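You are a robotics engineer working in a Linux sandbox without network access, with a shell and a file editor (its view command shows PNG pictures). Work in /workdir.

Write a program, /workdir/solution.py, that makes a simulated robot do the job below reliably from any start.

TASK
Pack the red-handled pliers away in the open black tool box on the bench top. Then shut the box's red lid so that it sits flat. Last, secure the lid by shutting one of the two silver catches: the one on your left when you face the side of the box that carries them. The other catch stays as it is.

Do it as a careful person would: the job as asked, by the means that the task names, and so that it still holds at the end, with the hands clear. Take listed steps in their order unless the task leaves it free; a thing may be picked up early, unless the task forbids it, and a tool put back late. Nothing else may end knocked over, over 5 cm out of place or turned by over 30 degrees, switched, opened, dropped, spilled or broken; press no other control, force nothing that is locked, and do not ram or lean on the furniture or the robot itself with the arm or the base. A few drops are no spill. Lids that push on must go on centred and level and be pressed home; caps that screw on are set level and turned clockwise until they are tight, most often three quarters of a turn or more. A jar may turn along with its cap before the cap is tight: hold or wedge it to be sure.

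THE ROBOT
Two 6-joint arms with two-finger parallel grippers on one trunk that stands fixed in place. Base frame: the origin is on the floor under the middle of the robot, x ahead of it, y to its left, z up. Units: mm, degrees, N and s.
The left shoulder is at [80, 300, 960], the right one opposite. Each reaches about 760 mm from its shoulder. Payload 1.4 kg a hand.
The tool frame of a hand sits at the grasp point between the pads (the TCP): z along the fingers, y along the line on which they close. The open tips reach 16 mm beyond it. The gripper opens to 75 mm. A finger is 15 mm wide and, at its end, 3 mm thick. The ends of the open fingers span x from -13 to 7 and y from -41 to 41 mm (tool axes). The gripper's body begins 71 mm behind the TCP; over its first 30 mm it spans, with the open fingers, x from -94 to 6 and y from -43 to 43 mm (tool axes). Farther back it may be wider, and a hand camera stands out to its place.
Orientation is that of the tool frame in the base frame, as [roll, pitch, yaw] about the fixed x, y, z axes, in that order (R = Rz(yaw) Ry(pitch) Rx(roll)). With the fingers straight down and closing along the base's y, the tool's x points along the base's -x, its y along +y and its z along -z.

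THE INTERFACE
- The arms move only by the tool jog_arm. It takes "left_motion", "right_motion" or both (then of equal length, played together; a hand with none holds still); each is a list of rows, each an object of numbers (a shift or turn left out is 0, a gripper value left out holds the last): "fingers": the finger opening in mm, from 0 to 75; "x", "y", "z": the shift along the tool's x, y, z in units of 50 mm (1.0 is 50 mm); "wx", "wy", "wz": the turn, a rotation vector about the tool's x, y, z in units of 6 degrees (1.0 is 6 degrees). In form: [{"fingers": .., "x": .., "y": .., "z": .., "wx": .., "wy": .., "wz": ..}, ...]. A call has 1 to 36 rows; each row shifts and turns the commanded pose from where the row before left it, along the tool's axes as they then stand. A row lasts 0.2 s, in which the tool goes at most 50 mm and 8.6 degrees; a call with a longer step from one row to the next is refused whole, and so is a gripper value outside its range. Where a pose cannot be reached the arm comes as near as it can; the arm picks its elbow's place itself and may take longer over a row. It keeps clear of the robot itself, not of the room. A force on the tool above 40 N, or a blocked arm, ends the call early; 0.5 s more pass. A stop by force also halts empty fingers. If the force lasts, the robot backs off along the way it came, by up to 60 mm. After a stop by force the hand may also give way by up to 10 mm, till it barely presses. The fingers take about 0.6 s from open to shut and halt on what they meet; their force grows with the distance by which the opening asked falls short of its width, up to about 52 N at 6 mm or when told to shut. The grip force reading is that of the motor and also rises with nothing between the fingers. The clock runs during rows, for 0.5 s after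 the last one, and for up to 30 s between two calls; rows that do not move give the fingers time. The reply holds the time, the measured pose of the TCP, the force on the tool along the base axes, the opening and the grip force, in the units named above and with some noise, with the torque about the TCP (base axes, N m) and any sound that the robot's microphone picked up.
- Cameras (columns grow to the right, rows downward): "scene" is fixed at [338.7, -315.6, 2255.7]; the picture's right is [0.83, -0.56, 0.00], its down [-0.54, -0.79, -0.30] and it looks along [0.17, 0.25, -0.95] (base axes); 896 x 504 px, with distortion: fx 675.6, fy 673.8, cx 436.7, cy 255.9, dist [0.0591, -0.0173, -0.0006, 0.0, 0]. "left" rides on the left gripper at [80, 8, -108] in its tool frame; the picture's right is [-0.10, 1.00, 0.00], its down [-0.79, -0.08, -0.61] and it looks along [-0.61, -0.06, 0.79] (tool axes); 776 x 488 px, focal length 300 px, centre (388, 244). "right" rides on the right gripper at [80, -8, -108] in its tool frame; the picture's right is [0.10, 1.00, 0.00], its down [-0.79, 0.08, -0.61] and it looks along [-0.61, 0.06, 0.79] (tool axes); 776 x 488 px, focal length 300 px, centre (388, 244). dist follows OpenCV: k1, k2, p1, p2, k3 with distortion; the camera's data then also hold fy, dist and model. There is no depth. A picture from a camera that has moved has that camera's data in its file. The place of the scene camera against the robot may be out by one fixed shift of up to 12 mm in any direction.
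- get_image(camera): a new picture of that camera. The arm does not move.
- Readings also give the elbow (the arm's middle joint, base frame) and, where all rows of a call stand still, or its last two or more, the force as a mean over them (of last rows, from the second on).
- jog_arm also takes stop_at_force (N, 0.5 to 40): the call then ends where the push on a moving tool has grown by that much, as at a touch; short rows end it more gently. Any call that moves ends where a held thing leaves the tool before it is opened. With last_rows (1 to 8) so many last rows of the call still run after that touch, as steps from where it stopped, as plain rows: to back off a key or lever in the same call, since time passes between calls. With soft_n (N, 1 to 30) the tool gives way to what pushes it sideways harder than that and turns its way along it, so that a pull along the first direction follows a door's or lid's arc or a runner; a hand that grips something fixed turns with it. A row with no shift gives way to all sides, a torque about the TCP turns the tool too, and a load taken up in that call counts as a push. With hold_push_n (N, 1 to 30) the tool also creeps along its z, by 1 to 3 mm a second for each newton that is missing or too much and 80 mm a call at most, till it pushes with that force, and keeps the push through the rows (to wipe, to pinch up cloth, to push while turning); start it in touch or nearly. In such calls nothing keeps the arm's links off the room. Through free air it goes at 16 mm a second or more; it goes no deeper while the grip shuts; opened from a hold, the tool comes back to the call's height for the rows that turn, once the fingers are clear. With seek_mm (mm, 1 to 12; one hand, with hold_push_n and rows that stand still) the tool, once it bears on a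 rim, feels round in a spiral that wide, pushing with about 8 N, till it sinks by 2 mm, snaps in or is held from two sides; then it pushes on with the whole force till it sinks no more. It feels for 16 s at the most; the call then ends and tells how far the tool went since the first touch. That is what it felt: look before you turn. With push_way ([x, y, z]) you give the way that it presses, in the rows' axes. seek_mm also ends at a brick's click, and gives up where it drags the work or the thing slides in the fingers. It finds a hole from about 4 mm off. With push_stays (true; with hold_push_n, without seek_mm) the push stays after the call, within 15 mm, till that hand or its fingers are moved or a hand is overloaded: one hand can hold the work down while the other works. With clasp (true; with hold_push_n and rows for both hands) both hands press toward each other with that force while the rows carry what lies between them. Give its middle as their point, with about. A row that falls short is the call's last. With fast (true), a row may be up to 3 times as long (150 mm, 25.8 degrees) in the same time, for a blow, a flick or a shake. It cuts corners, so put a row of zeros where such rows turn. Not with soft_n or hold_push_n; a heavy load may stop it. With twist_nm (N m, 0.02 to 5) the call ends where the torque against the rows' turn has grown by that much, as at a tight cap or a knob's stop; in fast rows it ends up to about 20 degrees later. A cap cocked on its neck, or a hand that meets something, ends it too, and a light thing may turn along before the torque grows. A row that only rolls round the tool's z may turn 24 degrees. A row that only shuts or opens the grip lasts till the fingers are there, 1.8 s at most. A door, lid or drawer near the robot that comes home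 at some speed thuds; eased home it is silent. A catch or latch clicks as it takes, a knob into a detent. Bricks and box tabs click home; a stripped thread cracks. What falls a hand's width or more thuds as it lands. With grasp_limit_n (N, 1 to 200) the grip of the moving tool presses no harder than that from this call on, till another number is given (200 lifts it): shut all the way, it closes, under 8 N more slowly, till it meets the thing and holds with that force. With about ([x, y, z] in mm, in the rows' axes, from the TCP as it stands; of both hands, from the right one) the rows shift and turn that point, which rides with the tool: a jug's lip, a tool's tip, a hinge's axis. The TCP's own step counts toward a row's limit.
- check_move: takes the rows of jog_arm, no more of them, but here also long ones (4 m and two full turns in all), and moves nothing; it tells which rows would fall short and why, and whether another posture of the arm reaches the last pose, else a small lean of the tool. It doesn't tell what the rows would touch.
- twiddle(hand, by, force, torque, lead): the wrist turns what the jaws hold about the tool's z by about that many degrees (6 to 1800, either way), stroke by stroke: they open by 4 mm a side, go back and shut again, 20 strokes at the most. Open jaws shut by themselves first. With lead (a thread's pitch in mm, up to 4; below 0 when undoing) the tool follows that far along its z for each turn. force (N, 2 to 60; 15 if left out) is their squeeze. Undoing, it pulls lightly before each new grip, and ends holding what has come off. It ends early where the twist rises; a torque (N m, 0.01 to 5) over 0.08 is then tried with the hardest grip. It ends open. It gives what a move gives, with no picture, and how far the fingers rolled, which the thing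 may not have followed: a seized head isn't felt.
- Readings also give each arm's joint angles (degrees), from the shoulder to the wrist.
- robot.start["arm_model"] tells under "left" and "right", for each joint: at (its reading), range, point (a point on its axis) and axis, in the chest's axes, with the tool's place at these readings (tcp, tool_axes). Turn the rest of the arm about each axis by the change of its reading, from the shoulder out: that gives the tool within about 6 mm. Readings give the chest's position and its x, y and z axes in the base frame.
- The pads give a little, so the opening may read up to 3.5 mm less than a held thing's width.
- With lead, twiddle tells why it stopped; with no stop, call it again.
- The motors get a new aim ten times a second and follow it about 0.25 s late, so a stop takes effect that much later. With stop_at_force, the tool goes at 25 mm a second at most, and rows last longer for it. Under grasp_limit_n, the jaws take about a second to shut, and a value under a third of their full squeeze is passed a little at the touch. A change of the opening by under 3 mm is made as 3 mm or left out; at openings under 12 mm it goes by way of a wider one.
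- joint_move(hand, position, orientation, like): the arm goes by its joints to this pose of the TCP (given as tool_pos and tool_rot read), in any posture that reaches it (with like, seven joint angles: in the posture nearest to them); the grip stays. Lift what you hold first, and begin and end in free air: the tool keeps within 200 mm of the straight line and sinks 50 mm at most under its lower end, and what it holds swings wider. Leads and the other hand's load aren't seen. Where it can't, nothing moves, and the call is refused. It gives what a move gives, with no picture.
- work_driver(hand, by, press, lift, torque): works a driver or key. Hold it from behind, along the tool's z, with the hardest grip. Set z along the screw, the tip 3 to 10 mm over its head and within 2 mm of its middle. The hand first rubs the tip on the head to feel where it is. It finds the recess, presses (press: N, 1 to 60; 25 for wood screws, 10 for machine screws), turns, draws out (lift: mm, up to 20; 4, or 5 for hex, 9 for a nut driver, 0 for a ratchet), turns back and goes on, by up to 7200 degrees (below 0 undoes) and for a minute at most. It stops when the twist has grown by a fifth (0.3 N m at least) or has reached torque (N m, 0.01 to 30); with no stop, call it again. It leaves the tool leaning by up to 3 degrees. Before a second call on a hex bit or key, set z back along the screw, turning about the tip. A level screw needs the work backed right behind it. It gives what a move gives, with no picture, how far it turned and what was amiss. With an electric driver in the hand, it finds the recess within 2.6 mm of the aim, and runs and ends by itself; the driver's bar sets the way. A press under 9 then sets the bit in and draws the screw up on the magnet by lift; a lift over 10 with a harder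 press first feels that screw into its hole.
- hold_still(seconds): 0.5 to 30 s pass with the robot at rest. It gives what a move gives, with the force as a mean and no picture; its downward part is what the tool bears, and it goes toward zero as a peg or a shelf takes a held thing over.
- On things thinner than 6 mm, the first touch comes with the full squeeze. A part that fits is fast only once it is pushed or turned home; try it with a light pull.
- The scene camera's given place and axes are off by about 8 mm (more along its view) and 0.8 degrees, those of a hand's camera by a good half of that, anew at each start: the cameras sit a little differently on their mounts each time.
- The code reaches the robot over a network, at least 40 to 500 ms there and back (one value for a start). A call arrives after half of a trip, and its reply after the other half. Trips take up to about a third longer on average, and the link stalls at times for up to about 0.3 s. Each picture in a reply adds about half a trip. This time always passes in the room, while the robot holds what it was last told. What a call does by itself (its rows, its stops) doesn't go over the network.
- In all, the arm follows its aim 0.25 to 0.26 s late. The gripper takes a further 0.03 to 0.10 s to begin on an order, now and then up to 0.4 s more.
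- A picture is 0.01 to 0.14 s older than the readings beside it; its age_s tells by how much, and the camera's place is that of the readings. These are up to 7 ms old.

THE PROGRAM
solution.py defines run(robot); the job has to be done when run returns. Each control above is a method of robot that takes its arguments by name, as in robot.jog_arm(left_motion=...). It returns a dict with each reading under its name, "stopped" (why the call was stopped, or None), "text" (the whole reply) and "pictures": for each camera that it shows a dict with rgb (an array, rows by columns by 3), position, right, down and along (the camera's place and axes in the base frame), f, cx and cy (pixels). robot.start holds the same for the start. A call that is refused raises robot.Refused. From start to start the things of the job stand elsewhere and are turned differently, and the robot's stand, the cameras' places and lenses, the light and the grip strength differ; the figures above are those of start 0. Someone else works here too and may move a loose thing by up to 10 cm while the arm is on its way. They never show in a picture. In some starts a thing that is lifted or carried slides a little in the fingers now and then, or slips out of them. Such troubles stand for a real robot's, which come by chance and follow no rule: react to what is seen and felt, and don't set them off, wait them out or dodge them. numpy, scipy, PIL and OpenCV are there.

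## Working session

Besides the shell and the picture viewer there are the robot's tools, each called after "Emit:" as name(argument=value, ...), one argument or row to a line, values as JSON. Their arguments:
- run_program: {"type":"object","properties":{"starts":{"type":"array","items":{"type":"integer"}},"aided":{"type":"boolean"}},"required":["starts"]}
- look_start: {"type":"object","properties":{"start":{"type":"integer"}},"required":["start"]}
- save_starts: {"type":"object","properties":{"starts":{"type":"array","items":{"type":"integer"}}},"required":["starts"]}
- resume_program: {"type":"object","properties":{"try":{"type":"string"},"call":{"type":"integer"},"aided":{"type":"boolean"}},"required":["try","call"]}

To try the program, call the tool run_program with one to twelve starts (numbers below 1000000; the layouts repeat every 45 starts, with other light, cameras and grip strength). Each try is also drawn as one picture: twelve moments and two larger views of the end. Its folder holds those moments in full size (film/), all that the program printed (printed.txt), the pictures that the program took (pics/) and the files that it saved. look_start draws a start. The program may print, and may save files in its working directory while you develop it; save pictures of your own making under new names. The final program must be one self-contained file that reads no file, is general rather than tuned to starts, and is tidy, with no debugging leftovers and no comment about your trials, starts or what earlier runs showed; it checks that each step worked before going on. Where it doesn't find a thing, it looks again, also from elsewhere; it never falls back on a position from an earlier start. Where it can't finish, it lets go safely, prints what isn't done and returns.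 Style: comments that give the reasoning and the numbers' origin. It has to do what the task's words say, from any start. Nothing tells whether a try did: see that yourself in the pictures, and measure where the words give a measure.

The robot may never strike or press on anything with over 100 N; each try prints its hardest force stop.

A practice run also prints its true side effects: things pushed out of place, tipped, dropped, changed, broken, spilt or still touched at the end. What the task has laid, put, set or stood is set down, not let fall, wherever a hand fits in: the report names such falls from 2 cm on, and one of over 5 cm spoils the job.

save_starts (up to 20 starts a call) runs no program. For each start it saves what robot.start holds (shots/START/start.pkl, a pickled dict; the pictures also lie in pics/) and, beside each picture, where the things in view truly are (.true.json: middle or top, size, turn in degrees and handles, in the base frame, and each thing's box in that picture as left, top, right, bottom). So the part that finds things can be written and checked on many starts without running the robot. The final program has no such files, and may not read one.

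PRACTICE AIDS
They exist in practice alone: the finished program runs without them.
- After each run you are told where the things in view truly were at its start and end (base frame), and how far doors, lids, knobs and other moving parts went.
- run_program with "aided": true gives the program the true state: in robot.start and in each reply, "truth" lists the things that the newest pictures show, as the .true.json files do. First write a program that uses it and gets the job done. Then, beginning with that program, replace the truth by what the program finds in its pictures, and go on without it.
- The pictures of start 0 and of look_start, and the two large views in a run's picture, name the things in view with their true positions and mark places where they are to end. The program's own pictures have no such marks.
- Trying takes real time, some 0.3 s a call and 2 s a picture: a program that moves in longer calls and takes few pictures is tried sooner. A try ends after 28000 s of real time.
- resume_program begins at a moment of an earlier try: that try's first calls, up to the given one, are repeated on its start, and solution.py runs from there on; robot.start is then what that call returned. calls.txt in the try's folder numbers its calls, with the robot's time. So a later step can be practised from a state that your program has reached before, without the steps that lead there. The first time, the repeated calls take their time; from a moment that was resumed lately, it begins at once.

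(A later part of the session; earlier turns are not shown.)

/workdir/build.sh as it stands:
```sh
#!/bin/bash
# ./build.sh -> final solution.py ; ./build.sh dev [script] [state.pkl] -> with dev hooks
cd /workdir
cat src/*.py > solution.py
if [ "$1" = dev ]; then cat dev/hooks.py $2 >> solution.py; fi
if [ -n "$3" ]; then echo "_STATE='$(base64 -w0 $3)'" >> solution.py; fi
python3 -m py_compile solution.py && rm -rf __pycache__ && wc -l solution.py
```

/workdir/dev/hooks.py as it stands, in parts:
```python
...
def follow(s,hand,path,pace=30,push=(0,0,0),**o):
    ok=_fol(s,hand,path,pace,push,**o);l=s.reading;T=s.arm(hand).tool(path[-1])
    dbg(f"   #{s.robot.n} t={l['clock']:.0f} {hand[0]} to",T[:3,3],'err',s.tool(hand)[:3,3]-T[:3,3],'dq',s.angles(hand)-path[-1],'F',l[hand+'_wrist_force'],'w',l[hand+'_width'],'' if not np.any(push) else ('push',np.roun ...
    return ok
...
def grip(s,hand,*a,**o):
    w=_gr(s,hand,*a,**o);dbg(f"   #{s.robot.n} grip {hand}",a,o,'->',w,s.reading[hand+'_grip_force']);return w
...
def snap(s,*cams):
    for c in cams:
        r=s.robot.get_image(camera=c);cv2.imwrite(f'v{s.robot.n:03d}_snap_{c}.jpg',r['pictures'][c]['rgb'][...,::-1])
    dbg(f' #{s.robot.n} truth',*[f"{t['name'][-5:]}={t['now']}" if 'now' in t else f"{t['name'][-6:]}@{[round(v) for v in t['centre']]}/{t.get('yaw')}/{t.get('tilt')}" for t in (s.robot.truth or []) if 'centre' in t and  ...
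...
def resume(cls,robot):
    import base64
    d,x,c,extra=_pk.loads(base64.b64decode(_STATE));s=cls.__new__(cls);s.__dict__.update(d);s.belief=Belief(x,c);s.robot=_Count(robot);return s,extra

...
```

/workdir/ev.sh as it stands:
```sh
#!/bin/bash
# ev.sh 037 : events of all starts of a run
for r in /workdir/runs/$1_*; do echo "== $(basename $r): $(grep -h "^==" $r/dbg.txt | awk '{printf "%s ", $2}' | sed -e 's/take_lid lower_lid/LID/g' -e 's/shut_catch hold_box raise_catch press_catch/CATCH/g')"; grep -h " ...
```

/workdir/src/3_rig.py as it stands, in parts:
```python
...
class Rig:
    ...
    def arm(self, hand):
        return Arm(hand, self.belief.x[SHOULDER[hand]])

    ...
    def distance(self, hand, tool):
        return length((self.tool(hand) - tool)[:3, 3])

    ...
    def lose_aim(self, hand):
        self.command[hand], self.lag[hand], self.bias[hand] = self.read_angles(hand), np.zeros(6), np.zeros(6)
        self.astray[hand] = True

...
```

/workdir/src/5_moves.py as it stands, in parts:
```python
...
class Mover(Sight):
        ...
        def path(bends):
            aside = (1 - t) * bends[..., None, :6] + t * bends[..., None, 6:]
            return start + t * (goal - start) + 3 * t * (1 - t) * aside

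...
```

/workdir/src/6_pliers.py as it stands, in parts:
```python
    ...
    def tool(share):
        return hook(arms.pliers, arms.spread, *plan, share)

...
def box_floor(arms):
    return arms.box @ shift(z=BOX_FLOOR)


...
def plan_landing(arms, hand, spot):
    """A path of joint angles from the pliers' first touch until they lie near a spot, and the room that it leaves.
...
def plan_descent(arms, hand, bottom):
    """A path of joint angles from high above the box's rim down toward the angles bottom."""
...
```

```bash
cd /workdir; ls runs/066_start76/*.jpg | head -60
```

```text
runs/066_start76/v001_scene.jpg
runs/066_start76/v004_scene.jpg
runs/066_start76/v008_left.jpg
runs/066_start76/v010_left.jpg
runs/066_start76/v012_left.jpg
runs/066_start76/v014_left.jpg
runs/066_start76/v016_left.jpg
runs/066_start76/v018_left.jpg
runs/066_start76/v022_right.jpg
runs/066_start76/v024_right.jpg
runs/066_start76/v026_right.jpg
runs/066_start76/v028_pliers.jpg
runs/066_start76/v028_scene.jpg
runs/066_start76/v030_pliers.jpg
runs/066_start76/v030_right.jpg
runs/066_start76/v033_pliers.jpg
runs/066_start76/v033_right.jpg
runs/066_start76/v039_snap_scene.jpg
runs/066_start76/v041_swing.jpg
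runs/066_start76/v042_right.jpg
runs/066_start76/v043_scene.jpg
runs/066_start76/v056_snap_scene.jpg
runs/066_start76/v059_pliers.jpg
runs/066_start76/v059_right.jpg
runs/066_start76/v063_left.jpg
runs/066_start76/v064_lid.jpg
runs/066_start76/v067_left.jpg
runs/066_start76/v071_snap_scene.jpg
runs/066_start76/v080_snap_scene.jpg
runs/066_start76/v082_left.jpg
runs/066_start76/v083_lid.jpg
runs/066_start76/v086_left.jpg
runs/066_start76/v089_snap_scene.jpg
runs/066_start76/v092_right.jpg
runs/066_start76/v096_snap_scene.jpg
runs/066_start76/v109_snap_scene.jpg
runs/066_start76/v118_scene.jpg
runs/066_start76/v121_left.jpg
runs/066_start76/v124_snap_scene.jpg
runs/066_start76/v127_right.jpg
runs/066_start76/v131_snap_scene.jpg
runs/066_start76/v140_snap_scene.jpg
runs/066_start76/v141_snap_scene.jpg
```

```bash
cd /workdir && cat src/7_lid.py src/8_run.py; cat dev/hooks.py; ls dev/x*.py | tail -5; sed -n '55,66p' runs/066_start166/calls.txt >/dev/null; sed -n '44,52p' runs/066_start166/calls.txt
```

```text
# ---------------------------------------------------------------- the lid

LID_DEPTH, RAMP = LID_TOP - RIM, 23.0       # on a steeper ramp the lid slides off by itself


def lid_grip(box, plan, angle, back=0.0, ramp=0.0, opening=LID_DEPTH):
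    """The tool astride the lid's near end: one pad on its top, one under its rim, the tips 19 mm in.

    The carry bar would be out of reach when the box is turned to the right."""
    y, first, last = np.moveaxis(plan, -1, 0)
    swing = last + (first - last) * angle / LID_OPEN
    return (box @ lid_frame(angle) @ shift(-199, y, RIM) @ turn('y', ramp) @ shift(3 - back, 0, opening / 2)
            @ turn('z', swing) @ turn('y', 90) @ turn('z', 90))


def plan_lid(arm, box):
    others = bench_block(20) + room_blocks(box) + catch_block(box, LEFT_CATCH)

    def score(plan):
        rooms = []
        for angle, *rest in [(LID_OPEN, 55), (LID_OPEN,), (80,), (55,), (25,), (5, 0, RAMP, OPEN), (5, 45, RAMP, OPEN)]:
            q, room = arm.reach(lid_grip(box, plan, angle, *rest))
            balls = arm.balls(q, OPEN)
            rooms += [room, clearance(balls, others),
                      clearance(balls, lid_block(box, angle) + body_blocks(box), BEYOND_FINGERS)]
        return np.minimum(least(*rooms), 35) - 0.1 * np.abs(plan[:, 1:]).sum(1) - 0.05 * np.abs(plan[:, 0] + 50)

    return maximise(score, (-65, -40, -40), (-10, 40, 40), 150)[0]


def take_lid(arms):
    plan = plan_lid(arms.arm('left'), arms.box)
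    arms.grip('left', OPEN)
    arms.travel('left', lid_grip(arms.box, plan, LID_OPEN, 55))
    if not arms.box_stayed('left'):
        raise Trouble('the box was moved')
    arms.place('left', lid_grip(arms.box, plan, LID_OPEN, 35))
    arms.line('left', lid_grip(arms.box, plan, LID_OPEN))
    if abs(arms.grip('left', 0, 10) - LID_DEPTH) > 9:
        raise Trouble('the hand got no hold on the lid')
    return plan


def lid_load(box, angle):
    """The force that bears the lid at that grip, going by the arm's sag under it. It is in balance at 70 degrees."""
    return 3.2 * np.cos(np.radians(np.asarray(angle)[..., None] + 20)) * (box @ lid_frame(angle))[..., :3, 2]


def lower_lid(arms, plan):
    """Lead the lid down until the lower finger is just above the rim, and draw that finger out.

    A level pad grips so well that it would drag the box along. Pitched down, it is a ramp."""
    angles = np.linspace(LID_OPEN, 22, 17)
    path, loads = arms.arm('left').joints(lid_grip(arms.box, plan, angles)), lid_load(arms.box, angles)
    for _ in range(3):      # after a stop, on from where the hand has got to
        reached = length(path - arms.angles('left')).argmin()
        if arms.follow('left', path[reached:], 12, loads[reached:]) or arms.opening('left') < 10:
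            break
    if arms.opening('left') < 10 or length(path - arms.angles('left')).argmin() < len(path) - 3:
        raise Trouble('the lid could not be led down')
    arms.grip('left', OPEN)
    for angle in (10, 13, 16):      # the lid's weight bends the fingers down by 2 or 3 degrees of these
        arms.line('left', lid_grip(arms.box, plan, angle, 0, RAMP, OPEN), 8, lid_load(arms.box, angle))
        arms.settle('left', lid_grip(arms.box, plan, angle, 0, RAMP, OPEN), 4)
        arms.line('left', lid_grip(arms.box, plan, angle, 45, RAMP, OPEN), 8, lid_load(arms.box, angle))
        if arms.grip('left', 0, 10) < 10:       # the fingers meet: they are out
            arms.lid = 0
            return
        arms.grip('left', OPEN)
    raise Trouble('a finger does not come out from under the lid')


def see_lid(arms):
    """Find out whether the lid is shut, ajar or open, by which outline fits a close view of the box's near end."""
    arms.belief = arms.belief.loosen(BOX, (8, 8, 2))
    for eye in ((-420, 120, 330), (-380, 260, 300), (-400, 0, 400)):
        arms.view_from('left', *carry(arms.box, [(-130, 0, 120), eye]))
        if arms.fit_lid('left'):
            return arms.lid
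    raise Trouble('the lid cannot be made out')


def shut_lid(arms):
    arms.park('right')
    if see_lid(arms) == LID_OPEN:
        lower_lid(arms, take_lid(arms))
        see_lid(arms)
    if arms.lid != 0:
        raise Trouble('the lid does not lie flat')
    arms.clicked = False        # only what is heard from now on can be the catch


# ---------------------------------------------------------------- the catch
# The catch takes up to 40 N to click home, but the box slides under a few. So the left hand
# pushes back just as hard from behind, and a little downward, which adds to the bench's friction.

HOLD_WAY, SEAT_PUSH, SEAT_OPENING = np.array([0, -0.87, -0.5]), np.array([0, -2.0, -4.0]), 50.0
CATCH_TAB = 63.0        # from the pivot; the catch ends at 70
MOST_PUSH = 34.0        # the robot stops at a reading of 40 N, and the joints' friction adds to that


def shut_box_blocks(box):
    return bench_block(20) + room_blocks(box) + body_blocks(box) + lid_block(box, 0)


def seat(box, plan):
    """The tool astride the lid's back edge, one fingertip on its top and one on its back, where neither can slip."""
    x, slant, lean = np.moveaxis(plan, -1, 0)
    half, angle = SEAT_OPENING / 2, np.radians(slant)
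    between_tips = shift(x, HINGE[0] - half * np.cos(angle), LID_TOP - half * np.sin(angle))
    return box @ between_tips @ turn('x', -slant) @ turn('y', -lean) @ DOWN @ shift(z=-16)


def plan_hold(arm, box):
    """A stiff posture for the left hand, about opposite the catch."""
    others, force = shut_box_blocks(box) + lid_fittings(box, 0), MOST_PUSH * box[:3, :3] @ HOLD_WAY

    def score(plan):
        rooms = []
        for back in (45, 0):
            q, room = arm.reach(seat(box, plan) @ shift(z=-back))
            balls = arm.balls(q, SEAT_OPENING)
            rooms += [room - 5, clearance(balls, others, BEYOND_FINGERS),
                      20 + 2 * clearance(balls, others, BEYOND_TIPS)]
        bend = arm.give(q, force)
        return least(*rooms, 15 + joint_room(q + bend), 20) - 0.5 * length(bend) - 0.1 * np.abs(plan[:, 0] - LEFT_CATCH)

    return maximise(score, (-170, 25, -20), (-100, 50, 65), 200)[0]


def hold_box(arms):
    plan = plan_hold(arms.arm('left'), arms.box)
    arms.grip('left', SEAT_OPENING)
    arms.travel('left', seat(arms.box, plan) @ shift(z=-45))
    if not arms.box_stayed('left'):
        raise Trouble('the box was moved')
    arms.place('left', seat(arms.box, plan) @ shift(z=-10), 3)
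    arms.line('left', seat(arms.box, plan), 8, arms.box[:3, :3] @ SEAT_PUSH)
    if length(difference(seat(arms.box, plan), arms.tool('left'))[1:3]) > 15:
        raise Trouble('the lid is not felt where it would lie if it were flat')


def catch_touch(box, plan, angle, depth=0.0, radius=46.0):
    """The tool with its shut fingertips on the catch's outer face, while that stands at this angle."""
    heading, tilt, roll, last_heading, last_tilt = np.moveaxis(plan, -1, 0)
    share = np.clip(angle / CATCH_OPEN, 0, 1)
    place = carry(catch_frame(LEFT_CATCH, angle), [(0, depth - 15 - TIP_RADIUS, radius)])[0]
    tip = pointing(place, last_heading + share * (heading - last_heading), last_tilt + share * (tilt - last_tilt), roll)
    return box @ tip @ inverse(TIP)


def plan_catch(arm, box, others):
    def score(plan):
        rooms = []
        for angle, depth, back in [(90, -20, 60), (90, -20, 0), (60, 0, 0), (30, 0, 0), (0, 0, 50), (0, 0, 0)]:
            q, room = arm.reach(catch_touch(box, plan, angle, depth) @ shift(z=-back))
            balls = arm.balls(q, 0)
            rooms += [room, 10 + clearance(balls, others),
                      10 + 2 * clearance(balls, catch_block(box, LEFT_CATCH, angle), BEYOND_TIPS)]
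        # The run-up to the push needs a well bent elbow: near full stretch the fingertips sag by up to 20 mm.
        elbow = arm.joints(catch_touch(box, plan, 4, -16, CATCH_TAB))[:, 2]
        bend = arm.give(q, MOST_PUSH * box[:3, 1])
        square_on = catch_touch(box, plan, 0)[:, :3, 2] @ box[:3, 1]
        sidelong = np.maximum(50 - plan[:, 0], 0)       # to come in along the box's side is only for want of reach
        room = least(*rooms, 15 + joint_room(q + bend), elbow - 13, 25)
        return room + 40 * square_on - length(bend) - 0.1 * sidelong

    # The camera can stand out to either side of the hand, and the cases lie too far apart for one search.
    tries = [maximise(score, (heading, 50, roll - 90, 20, 50), (heading + 50, 95, roll + 90, 100, 95), 120)
             for heading, roll in ((50, -90), (50, 90), (15, 90))]
    return max(tries, key=lambda found: found[1])[0]


def raise_catch(arms, plan):
    """From below, the right fingertips swing the catch up against its keeper. Its pivot's friction keeps it there."""
    arms.grip('right', 0)
    arms.travel('right', catch_touch(arms.box, plan, CATCH_OPEN, -20) @ shift(z=-60))
    arms.look('right')
    arms.line('right', catch_touch(arms.box, plan, CATCH_OPEN, -20))
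    arc = np.stack([catch_touch(arms.box, plan, angle) for angle in np.linspace(CATCH_OPEN, 4, 13)])
    arms.follow('right', arms.arm('right').joints(arc), 8)
    arms.line('right', catch_touch(arms.box, plan, 4, -14))


def press_catch(arms, plan):
    """Push on the catch's free end, harder each time, until it clicks."""
    way, touch, aim = arms.box[:3, 1], catch_touch(arms.box, plan, 4, -3, CATCH_TAB), CATCH_TAB
    for _ in range(4):      # leverage counts, so a touch that comes out low or high is made again
        arms.line('right', catch_touch(arms.box, plan, 4, -16, aim))
        arms.line('right', catch_touch(arms.box, plan, 4, -3, aim), 5, 1.5 * way)
        miss = (touch - arms.tool('right'))[2, 3]
        if abs(miss) < 2.5:
            break
        aim += 0.8 * miss
    arms.follow('right', [arms.angles('right')], 8, 5 * way)
    for push in (15, 21, MOST_PUSH):
        if arms.clicked or arms.distance('right', touch) > 25:
            break
        if not arms.squeeze({'left': arms.box[:3, :3] @ (push * HOLD_WAY - SEAT_PUSH), 'right': (push - 5) * way}):
            break


def shut_catch(arms):
    if not arms.clicked:
        hold_box(arms)
        others = shut_box_blocks(arms.box) + catch_block(arms.box, RIGHT_CATCH)
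        plan = plan_catch(arms.arm('right'), arms.box, others + arms.arm('left').blocks(arms.angles('left')))
        raise_catch(arms, plan)
        press_catch(arms, plan)
    if not arms.clicked:
        raise Trouble('the catch did not click home')


# ---------------------------------------------------------------- the job

def get_ready(arms):
    arms.find_box()
    for hand in SIDE:
        arms.park(OTHER[hand])
        arms.calibrate(hand)


def stand_clear(arms):
    """Draw back from whatever the hands are at, the one that pushes first. A hand with the pliers keeps them."""
    for hand in ('right', 'left'):
        if not arms.parked(hand) and not arms.holds(hand):
            if arms.reading[hand + '_grip_force'] > 5 and arms.opening(hand) > 9:
                arms.grip(hand, OPEN)
            arms.lift_off(hand)
    for hand in ('right', 'left'):
        arms.park(hand)


def attempt(arms, step, *more):
    """Carry out a step; what went wrong, if anything."""
    try:
        step(arms, *more)
    except (Trouble, arms.robot.Refused) as trouble:
        return str(trouble)


STEPS = [(get_ready, 'finding the tool box'), (pack_pliers, 'packing the pliers'),
         (shut_lid, 'shutting the lid'), (shut_catch, 'shutting the left catch')]


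def run(robot):
    arms = Mover(robot)
    for i, (step, _) in enumerate(STEPS):
        for _ in range(4):      # each step takes up its work from whatever state it finds
            trouble = attempt(arms, step)
            if not trouble:
                break
            if arms.box_known:
                attempt(arms, stand_clear)
                attempt(arms, Mover.survey)
        else:
            print('Not done: %s; %s.' % (', '.join(name for _, name in STEPS[i:]), trouble))
            break
    for hand in filter(arms.holds, SIDE):
        if attempt(arms, put_back, hand) and arms.holds(hand):
            print('The %s hand still has the pliers, as it found no place to set them down.' % hand)
    if arms.box_known and attempt(arms, stand_clear):
        print('The hands are not drawn back.')


# ======== DEV ONLY
import threading as _th,os as _os,pickle as _pk,time as _time
_t=_th.Timer(1500,lambda:(print('WATCHDOG',flush=True),_os._exit(3)));_t.daemon=True;_t.start()
np.set_printoptions(precision=1,suppress=True,linewidth=220)
def dbg(*a):
    with open('dbg.txt','a') as f: print(*a,file=f)
def _extra(l): return [x for x in l['text'].split('\n') if x and not x.startswith(('stops so far','clock','left_','right_','chest','left joints','right joints','stopped'))]
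class _Count:
    def __init__(s,r): s._r=r;s.start=r.start;s.n=0;s.truth=r.start.get('truth');s.np=0
    def __getattr__(s,k):
        f=getattr(s._r,k)
        if k=='Refused': return f
        def g(**kw):
            s.n+=1;r=f(**kw)
            if 'truth' in r and r['truth']: s.truth=r['truth']
            return r
        return g
_ri=Rig.__init__
def _init(s,robot): _ri(s,_Count(robot))
Rig.__init__=_init
_jog=Rig.jog
def jog(s,mo,**o):
    ok=_jog(s,mo,**o);l=s.reading
    if not ok or _extra(l): dbg(f"   #{s.robot.n} {list(mo)} STOP/TEXT",l['stopped'],_extra(l))
    return ok
Rig.jog=jog
_fol=Rig.follow
def follow(s,hand,path,pace=30,push=(0,0,0),**o):
    ok=_fol(s,hand,path,pace,push,**o);l=s.reading;T=s.arm(hand).tool(path[-1])
    dbg(f"   #{s.robot.n} t={l['clock']:.0f} {hand[0]} to",T[:3,3],'err',s.tool(hand)[:3,3]-T[:3,3],'dq',s.angles(hand)-path[-1],'F',l[hand+'_wrist_force'],'w',l[hand+'_width'],'' if not np.any(push) else ('push',np.round(np.reshape(push,(-1,3))[-1]).tolist()))
    return ok
Rig.follow=follow
_gr=Rig.grip
def grip(s,hand,*a,**o):
    w=_gr(s,hand,*a,**o);dbg(f"   #{s.robot.n} grip {hand}",a,o,'->',w,s.reading[hand+'_grip_force']);return w
Rig.grip=grip
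def _overlay(view,match):
    im=(255*(np.clip(view.rgb[...,::-1],0,255)/255.)**.75).astype(np.uint8);hid=view.hidden>0;im[hid]=im[hid]*.8+(40,0,0)
    if match is not None:
        P,o,k=match.visible()
        if len(P):
            P=match.bend(match.d,P);u=view.pixels(carry(match.place(match.d),P));n=unit(view.pixels(carry(match.place(match.d),P+o))-u);off,st=match.edges(u,n,k,2)
            for a,b,c in zip(u,off,st): cv2.circle(im,tuple((a*16).astype(int).tolist()),20,(0,255,0) if abs(b)<1.6 and c>.15 else (255,0,255) if c>.15 else (0,255,255),-1,cv2.LINE_AA,4)
    return im
_ms=[]
_ob=Belief.observe
def observe(s,*a,**k):
    m,b=_ob(s,*a,**k);_ms.append((m,b));return m,b
Belief.observe=observe
def _taken(s):
    t=[m for m,b in _ms if b is s.belief];return t[0] if t else (max([m for m,b in _ms],key=lambda m:m.found) if _ms else None)
_lk=Sight.look
def look(s,camera,*a,**k):
    _ms.clear();T0=s.tool(camera) if camera in SIDE else np.eye(4);B0=s.box
    v=_lk(s,camera,*a,**k);m=_taken(s);T1=s.tool(camera) if camera in SIDE else np.eye(4)
    dbg(f" #{s.robot.n} look {camera}",v.has_box,m and (int(m.found),m.seen,m.d),'tries',len(_ms),'box',s.belief.x[BOX],'tcp-in-box moved',(inverse(s.box)@T1)[:3,3]-(inverse(B0)@T0)[:3,3],*((s.belief.x[OFFSETS[camera]],s.belief.x[SHOULDER[camera]]) if camera in SIDE else ()))
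    cv2.imwrite(f'v{s.robot.n:03d}_{camera}.jpg',_overlay(v,m));return v
Sight.look=look
_fp=Sight.find_pliers
def find_pliers(s,view,*a,**k):
    _ms.clear();ok=_fp(s,view,*a,**k);m=_taken(s)
    dbg(f" #{s.robot.n} pliers",ok,m and (int(m.found),m.seen),'tries',len(_ms),s.belief.x[PLIERS],round(s.spread),[(t['centre'],t['yaw']) for t in (s.robot.truth or []) if t['name']=='pliers'])
    cv2.imwrite(f'v{s.robot.n:03d}_pliers.jpg',_overlay(view,m));return ok
Sight.find_pliers=find_pliers
_lm=Rig.learn_mount
def learn_mount(s,hand,views):
    _ms.clear();ok=_lm(s,hand,views);m=_taken(s);dbg(' mount',hand,ok,int(m.found),m.seen,s.belief.x[MOUNT[hand]]);return ok
Rig.learn_mount=learn_mount
def snap(s,*cams):
    for c in cams:
        r=s.robot.get_image(camera=c);cv2.imwrite(f'v{s.robot.n:03d}_snap_{c}.jpg',r['pictures'][c]['rgb'][...,::-1])
    dbg(f' #{s.robot.n} truth',*[f"{t['name'][-5:]}={t['now']}" if 'now' in t else f"{t['name'][-6:]}@{[round(v) for v in t['centre']]}/{t.get('yaw')}/{t.get('tilt')}" for t in (s.robot.truth or []) if 'centre' in t and 'right' not in t['name'] and ('box' in t['name'] or 'pliers' in t['name'])])
_st=Rig.settle
def settle(s,hand,tool,*a):
    n=s.robot.n;_st(s,hand,tool,*a);dbg(f'   #{s.robot.n} settle {s.robot.n-n}x err',s.tool(hand)[:3,3]-tool[:3,3])
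Rig.settle=settle
def keep(s,**extra):
    d={k:v for k,v in s.__dict__.items() if k not in('robot','belief')};d['reading']={k:v for k,v in s.reading.items() if k!='pictures'}
    _pk.dump((d,s.belief.x,s.belief.covariance,extra),open(f'state_{s.robot.n}.pkl','wb'));dbg('  KEPT',s.robot.n)
def resume(cls,robot):
    import base64
    d,x,c,extra=_pk.loads(base64.b64decode(_STATE));s=cls.__new__(cls);s.__dict__.update(d);s.belief=Belief(x,c);s.robot=_Count(robot);return s,extra

_fl=Sight.fit_lid
def fit_lid(s,camera):
    _ms.clear();ok=_fl(s,camera);dbg(f' #{s.robot.n} fit_lid',ok,s.lid,[(int(m.found),m.seen) for m,b in _ms],s.belief.x[BOX]);m=_taken(s);cv2.imwrite(f'v{s.robot.n:03d}_lid.jpg',_overlay(m.view,m));return ok
Sight.fit_lid=fit_lid
def _wrap(name):
    f=globals()[name]
    def g(arms,*a,**k):
        if name in('pick_up','nudge','hand_over','lay_down','take_lid'): keep(arms)
        dbg('==',name,f'#{arms.robot.n}',*[x if np.ndim(x)<2 else '' for x in (a if name!='nudge' else a[0])]);r=f(arms,*a,**k)
        if arms.robot.truth: snap(arms,'scene')
        return r
    globals()[name]=g
for _n in ('take_lid','lower_lid','raise_catch','press_catch','shut_catch','hold_box','nudge','pick_up','hand_over','lay_down'):
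    if _n in globals(): _wrap(_n)

_sq=Rig.squeeze
def squeeze(s,forces):
    ok=_sq(s,forces);dbg(f'   #{s.robot.n} squeeze',*[(h,round(float(length(f))),carry(inverse(s.box)@s.tool(h),[(0,0,16)])[0]) for h,f in forces.items()]);return ok
Rig.squeeze=squeeze

_sl=see_load
def see_load(arms,*a):
    _ms.clear();L=arms.load['right'];ok=_sl(arms,*a);m=_taken(arms);dbg(f' #{arms.robot.n} see_load',m.good,int(m.found),m.seen,[int(x.found) for x,_ in _ms],'moved',difference(L,arms.load['right']),'pliers at',(arms.tool('right')@arms.load['right'])[:3,3])
    cv2.imwrite(f'v{arms.robot.n:03d}_load.jpg',_overlay(m.view,m))
    if arms.robot.truth: snap(arms,'scene')
    return ok
_ss=see_swing
def see_swing(arms,hand):
    L=arms.load[hand];ms=[];M0=Match.__init__
    def mi(s,*a): M0(s,*a);ms.append(s)
    Match.__init__=mi
    try: ok=_ss(arms,hand)
    finally: Match.__init__=M0
    b=max(ms[:-1],key=lambda m:m.found*m.share);dbg(f' #{arms.robot.n} see_swing',hand,ok,'best',int(b.found),b.seen,'as is',int(ms[-1].found),ms[-1].seen,'moved',difference(inverse(L)@PAD[hand],inverse(arms.load[hand])@PAD[hand]))
    cv2.imwrite(f'v{arms.robot.n:03d}_swing.jpg',_overlay(b.view,b if ok else ms[-1]));return ok
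see_load.__name__='see_load'
for _n in ('plan_landing',):
    def _w(f=globals()[_n],n=_n):
        def g(*a):
            r=f(*a)
            import inspect
            if 'rate_lays' not in [x.function for x in inspect.stack()[:4]]: dbg('  ',n,a[1],round(float(r[1]),1),'points',len(r[0]),'steep',round(np.degrees(np.arcsin(abs((a[0].arm(a[1]).tool(r[0][0])@a[0].load[a[1]])[2,0])))),'tilt',[round(np.degrees(np.arccos(-T[2,2]))) for T in a[0].arm(a[1]).tool(r[0][[0,-1]])])
            return r
        return g
    globals()[_n]=_w()

_at=attempt
def attempt(arms,step,*more):
    t=_at(arms,step,*more)
    if t: dbg('TROUBLE',step.__name__,t);print('trouble:',t)
    return t
_fa=Rig.fix_aim
def fix_aim(s,hand): _fa(s,hand);dbg(f'   #{s.robot.n} fix_aim',hand,not s.astray[hand])
Rig.fix_aim=fix_aim
STEPS=[(globals()[f.__name__] if f.__name__!='g' else f,n) for f,n in STEPS]
dev/x70.py
dev/x71.py
dev/x8.py
dev/x9.py
dev/x90.py
44 111.2 s jog_arm
45 113.5 s jog_arm
46 114.7 s jog_arm
47 116.3 s jog_arm
48 123.0 s jog_arm
49 128.6 s jog_arm
50 128.7 s get_image
51 129.6 s joint_move
52 134.3 s jog_arm
```

```bash
cd /workdir && cat dev/x90.py; cat dev/sim.py | head -70
```

```text
def run(robot):
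    arms=Mover(robot);get_ready(arms);out=[]
    for k,q in enumerate([(50,15,100,-20,140,0),(62,22,95,-10,120,0)]):
        arms.park('right')
        if attempt(arms,Mover.travel,'left',arms.arm('left').tool(np.array(q,float))): continue
        F=arms.arm('left').links(arms.angles('left'))[0];dbg('forearm',F[:3,3])
        v=arms.picture('scene',[]);out.append((v.rgb.astype(np.uint8),v.pose,v.focal,v.centre,v.distortion,arms.angles('left'),arms.belief.x.copy()))
        for e in [(-30,-260,0),(-30,-200,180),(-30,-200,-170),(120,-230,0),(-170,-220,0),(-60,-60,-260)]:
            if attempt(arms,Mover.face,'right',*carry(F,[(-30,0,0),e])): continue
            arms.look('right');v=arms.picture('right',[]);dbg('eye',carry(inverse(F),v.pose[None,:3,3]))
            out.append((v.rgb.astype(np.uint8),v.pose,v.focal,v.centre,v.distortion,arms.angles('left'),arms.belief.x.copy()))
    _pk.dump(out,open('views.pkl','wb'))
# kinematic dry run of solution.py: rows move an ideal arm; pictures are the start's
import sys,os,pickle,json,time,numpy as np
os.makedirs('/tmp/dry',exist_ok=True);os.chdir('/tmp/dry');open('dbg.txt','w')
exec(open('/workdir/solution.py').read())
class Dry:
    Refused=RuntimeError
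    def __init__(s,n):
        s.start=pickle.load(open(f'/workdir/shots/{n}/start.pkl','rb'));s.start['truth']=json.load(open(f'/workdir/shots/{n}/pics/000_scene.true.json'))['things'];s.r=dict(s.start,stopped=None,text='');s.n=0
    def T(s,h):
        T=shift(*s.r[h+'_tool_pos']);T[:3,:3]=Rotation.from_euler('xyz',s.r[h+'_tool_rot'],degrees=True).as_matrix();return T
    def jog_arm(s,**k):
        s.n+=1;assert s.n<3000
        for h in SIDE:
            T=s.T(h);rows=k.get(h+'_motion',[]);assert len(rows)<=36
            for r in rows:
                d=np.array([r.get(a,0) for a in('x','y','z','wx','wy','wz')])*(50,50,50,6,6,6);assert length(d[:3])<=50 and length(d[3:])<=8.6,d
                T=T@displacement(d);s.r[h+'_width']=r.get('fingers',s.r[h+'_width'])
            s.r[h+'_tool_pos']=T[:3,3].tolist();s.r[h+'_tool_rot']=Rotation.from_matrix(T[:3,:3]).as_euler('xyz',degrees=True).tolist();s.r['clock']+=.2*len(rows)
        return dict(s.r)
    def joint_move(s,**k): return dict(s.r)
    def hold_still(s,**k): return dict(s.r)
    def check_move(s,**k): return dict(s.r)
    def get_image(s,camera):
        s.n+=1;assert s.n<3000;p=dict(s.start['pictures'][camera])
        if camera in SIDE:
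            T0=shift(*s.start[camera+'_tool_pos']);T0[:3,:3]=Rotation.from_euler('xyz',s.start[camera+'_tool_rot'],degrees=True).as_matrix()
            C=s.T(camera)@inverse(T0)@given_pose(p);p.update(position=C[:3,3],right=C[:3,0],down=C[:3,1],along=C[:3,2],rgb=0*p['rgb']+100)
        return dict(pictures={camera:p},stopped=None,text='')
Mover.calibrate=lambda s,h:None
def _g(s,h,o,f=200):
    s.jog({h:[{"fingers":float(o)}]})
    import inspect
    names=[fr.function for fr in inspect.stack()[:5]]
    if o==0 and 'take_lid' in names: s.jog({h:[{'fingers':55.}]});return 55
    if o==0:
        fr=inspect.stack()[1];L=fr.frame.f_locals
        if fr.function=='pick_up': o=pliers_width(L['plan'][0])
        if fr.function=='hand_over': o=pliers_width(L['taking'][0,3])
        if o: s.jog({h:[{"fingers":float(o)}]})
    return o
def _fp(s,view,inside=False):
    if not s.pliers_known:
        t=[t for t in s.robot.start['truth'] if t['name']=='pliers'][0];s.belief.x[PLIERS]=(*t['centre'][:2],t['yaw'])
    s.pliers_known=True;return True
Mover.find_pliers=_fp
_pc=press_catch
def press_catch(a,p): _pc(a,p);a.clicked=True
def _fl(s,c): return True
Mover.grip=_g
_f0=Rig.follow
Rig.follow=lambda s,h,p,pace=30,push=None,**k:_f0(s,h,p,pace,(0,0,0),**k)
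PLIERS_WEIGHT=0*PLIERS_WEIGHT
Rig.settle=lambda s,*a,**k:None
Mover.fit_lid=lambda s,c:True
see_load=lambda *a:True
for n in sys.argv[1:]:
    t=time.time();run(Dry(int(n)));print(n,'dry ok',round(time.time()-t,1))
import hashlib
print('log hash',hashlib.md5(open('dbg.txt','rb').read()).hexdigest())
```

```bash
cd /workdir && cat > dev/x91.py <<'E'
def run(robot):
    arms,_=resume(Mover,robot);h='right'
    landing=plan_landing(arms,h,box_floor(arms))[0];path=np.vstack([plan_descent(arms,h,landing[0]),landing])
    arms.reading=robot.start;arms.lose_aim(h);arms.load[h]=None
    MODE=__MODE__
    if MODE==0:
        arms.grip(h,72,2);snap(arms,'scene')
    if MODE==1:
        w=arms.grip(h,72);arms.grip(h,w-3.2);snap(arms,'scene')
    if MODE==2:
        arms.grip(h,58);snap(arms,'scene')
    for k in (9,7,4,0):
        arms.follow(h,[path[k+1],path[k]],12)
        if arms.distance(h,arms.arm(h).tool(path[k]))>40: break
    snap(arms,'scene')
E
sed 's/__MODE__/0/' dev/x91.py > /tmp/x.py; ./build.sh dev /tmp/x.py runs/066_start166/state_33.pkl
```

```text
2020 solution.py
```

Emit:
resume_program(
  try="066_start166",
  call=47,
  aided=true,
)

```text
start 166: the program ran to its end; ended at 128 s after 5 calls; force stops 0; side effects: tool box is still touched; picture: runs/067_start166/film.png
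truly, at the start (base frame, mm): pliers middle [588.0, -278.0, 868.0], turned 142.0 degrees; tool box top [702.0, 121.0, 863.0], turned 33.0 degrees; tool box lid middle [607.0, 269.0, 1078.0], turned to 105.0 degrees (shut 0.0, open 105.0); tool box left catch middle [685.0, -60.0, 939.0], turned to 90.0 degrees (shut 0.0, open 90.0); oily hose clamp middle [680.0, -426.0, 866.0], turned 0.0 degrees; rubber mallet middle [650.0, 500.0, 889.0], turned -80.0 degrees; oily hose clamp middle [680.0, -556.0, 866.0], turned 0.0 degrees; tool box middle [702.0, 121.0, 921.0], turned 33.0 degrees; greasy bearing middle [600.0, -700.0, 866.0], turned 0.0 degrees
truly, at the end (base frame, mm): pliers middle [623.0, 67.0, 873.0], turned -101.0 degrees; tool box top [697.0, 117.0, 864.0], turned 32.0 degrees; tool box lid middle [604.0, 267.0, 1079.0], turned to 105.0 degrees (shut 0.0, open 105.0); tool box left catch middle [678.0, -63.0, 940.0], turned to 90.0 degrees (shut 0.0, open 90.0); tool box middle [697.0, 118.0, 922.0], turned 32.0 degrees; tool box right catch middle [868.0, 56.0, 939.0], turned to 90.0 degrees (shut 0.0, open 90.0); rubber mallet middle [650.0, 500.0, 889.0], turned -80.0 degrees; solenoid valve middle [1029.0, 122.0, 891.0], turned -91.0 degrees; steel angle bracket middle [860.0, 425.0, 885.0], turned -70.0 degrees; solenoid valve middle [1032.0, 248.0, 891.0], turned -89.0 degrees
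truly, parts that move: tool box lid turns from 0 (shut) to 105 (open) degrees: 105 at the start, 105 to 105 on the way, 105 at the end; tool box left catch turns from 0 (shut) to 90 (open) degrees: 90 at the start, 90 to 90 on the way, 90 at the end; ultrasonic bath timer knob turns from 0 (shut) to 270 (open) degrees: 0 at the start, 0 to 0 on the way, 0 at the end; tool box right catch turns from 0 (shut) to 90 (open) degrees: 90 at the start, 90 to 90 on the way, 90 at the end
```

```bash
cd /workdir; cut -c1-200 runs/067_start166/dbg.txt; sed 's/__MODE__/1/' dev/x91.py > /tmp/x.py; ./build.sh dev /tmp/x.py runs/066_start166/state_33.pkl
```

```text
   plan_landing right -0.6 points 1 steep 14 tilt [58, 58]
   #1 grip right (72, 2) {} -> 59.2 0.1
 #2 truth pliers@[627, 69, 872]/-100.0/1 x lid=105.0 catch=90.0 ol box@[700, 119, 921]/32.0/0
   #3 t=126 r to [628.4  94.8 936.6] err [ -0.9  -1.8 -29.6] dq [-0.1  3.  -1.4  1.   0.   0.1] F [2.2, 1.2, -4.8] w 59.5 
   #4 t=128 r to [627.4 100.3 977.1] err [ -3.3  -7.6 -67.8] dq [-0.3  5.8 -1.9  3.7  0.3  0.3] F [2.8, 0.4, -8.4] w 59.8 
 #5 truth pliers@[623, 67, 873]/-101.0/1 x lid=105.0 catch=90.0 ol box@[697, 118, 922]/32.0/0
2020 solution.py
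```

Emit:
resume_program(
  try="066_start166",
  call=47,
  aided=true,
)

```text
start 166: the program ran to its end; ended at 135 s after 8 calls; force stops 0; side effects: none; picture: runs/068_start166/film.png
truly, at the start (base frame, mm): pliers middle [588.0, -278.0, 868.0], turned 142.0 degrees; tool box top [702.0, 121.0, 863.0], turned 33.0 degrees; tool box lid middle [607.0, 269.0, 1078.0], turned to 105.0 degrees (shut 0.0, open 105.0); tool box left catch middle [685.0, -60.0, 939.0], turned to 90.0 degrees (shut 0.0, open 90.0); oily hose clamp middle [680.0, -426.0, 866.0], turned 0.0 degrees; rubber mallet middle [650.0, 500.0, 889.0], turned -80.0 degrees; oily hose clamp middle [680.0, -556.0, 866.0], turned 0.0 degrees; tool box middle [702.0, 121.0, 921.0], turned 33.0 degrees; greasy bearing middle [600.0, -700.0, 866.0], turned 0.0 degrees
truly, at the end (base frame, mm): pliers middle [625.0, 68.0, 872.0], turned -102.0 degrees; tool box top [699.0, 119.0, 863.0], turned 32.0 degrees; tool box lid middle [605.0, 267.0, 1078.0], turned to 105.0 degrees (shut 0.0, open 105.0); tool box left catch middle [681.0, -62.0, 939.0], turned to 90.0 degrees (shut 0.0, open 90.0); tool box middle [699.0, 119.0, 921.0], turned 32.0 degrees; tool box right catch middle [870.0, 58.0, 939.0], turned to 90.0 degrees (shut 0.0, open 90.0); rubber mallet middle [650.0, 500.0, 889.0], turned -80.0 degrees
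truly, parts that move: tool box lid turns from 0 (shut) to 105 (open) degrees: 105 at the start, 105 to 105 on the way, 105 at the end; tool box left catch turns from 0 (shut) to 90 (open) degrees: 90 at the start, 90 to 90 on the way, 90 at the end; tool box right catch turns from 0 (shut) to 90 (open) degrees: 90 at the start, 90 to 90 on the way, 90 at the end
```

```bash
cd /workdir && cut -c1-200 runs/068_start166/dbg.txt; ./ev.sh 064; grep -h "grip.*([0-9.]*,) " runs/06[0-6]*/dbg.txt | awk '{gsub(/[(),]|np.float64/,"",$4); if ($4>0) {d=$4-$7; if (d>1.5||d<-1.5) print}}' | head -30
```

```text
   plan_landing right -0.6 points 1 steep 14 tilt [58, 58]
   #1 grip right (72,) {} -> 55.1 0.1
   #2 grip right (51.9,) {} -> 52.0 0.1
 #3 truth pliers@[627, 69, 872]/-101.0/1 x lid=105.0 catch=90.0 ol box@[700, 119, 921]/33.0/0
   #4 t=128 r to [628.4  94.8 936.6] err [ -1.7  -2.6 -20.5] dq [-0.1  2.1 -1.4  1.8 -0.1 -0.1] F [7.6, 5.7, -1.5] w 52.0 
   #5 t=130 r to [627.4 100.3 977.1] err [ -2.1  -6.  -24.9] dq [-0.3  2.  -1.4  3.2  0.4  0.9] F [0.0, 0.4, -1.4] w 52.0 
   #6 t=132 r to [ 620.7  105.2 1037.9] err [  3.4  -5.6 -30.3] dq [-0.4  3.8 -4.3  5.3  0.5  0.5] F [0.6, 0.9, -1.7] w 52.0 
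   #7 t=135 r to [ 602.2  105.3 1117.6] err [  9.1  -0.2 -29.2] dq [-0.2  4.6 -6.1  6.1  0.8  0.5] F [5.2, 4.0, 1.5] w 52.0 
 #8 truth pliers@[625, 68, 872]/-102.0/1 x lid=105.0 catch=90.0 ol box@[699, 119, 921]/32.0/0
== 064_start76: 
#58 grip right 72.0 {} -> 61.0 0.1
#48 grip right 72.1 {} -> 59.5 0.1
#61 grip right 72.0 {} -> 58.3 0.0
#54 grip right 72.1 {} -> 69.1 0.0
#119 grip left 50.0 {} -> 48.4 0.2
```

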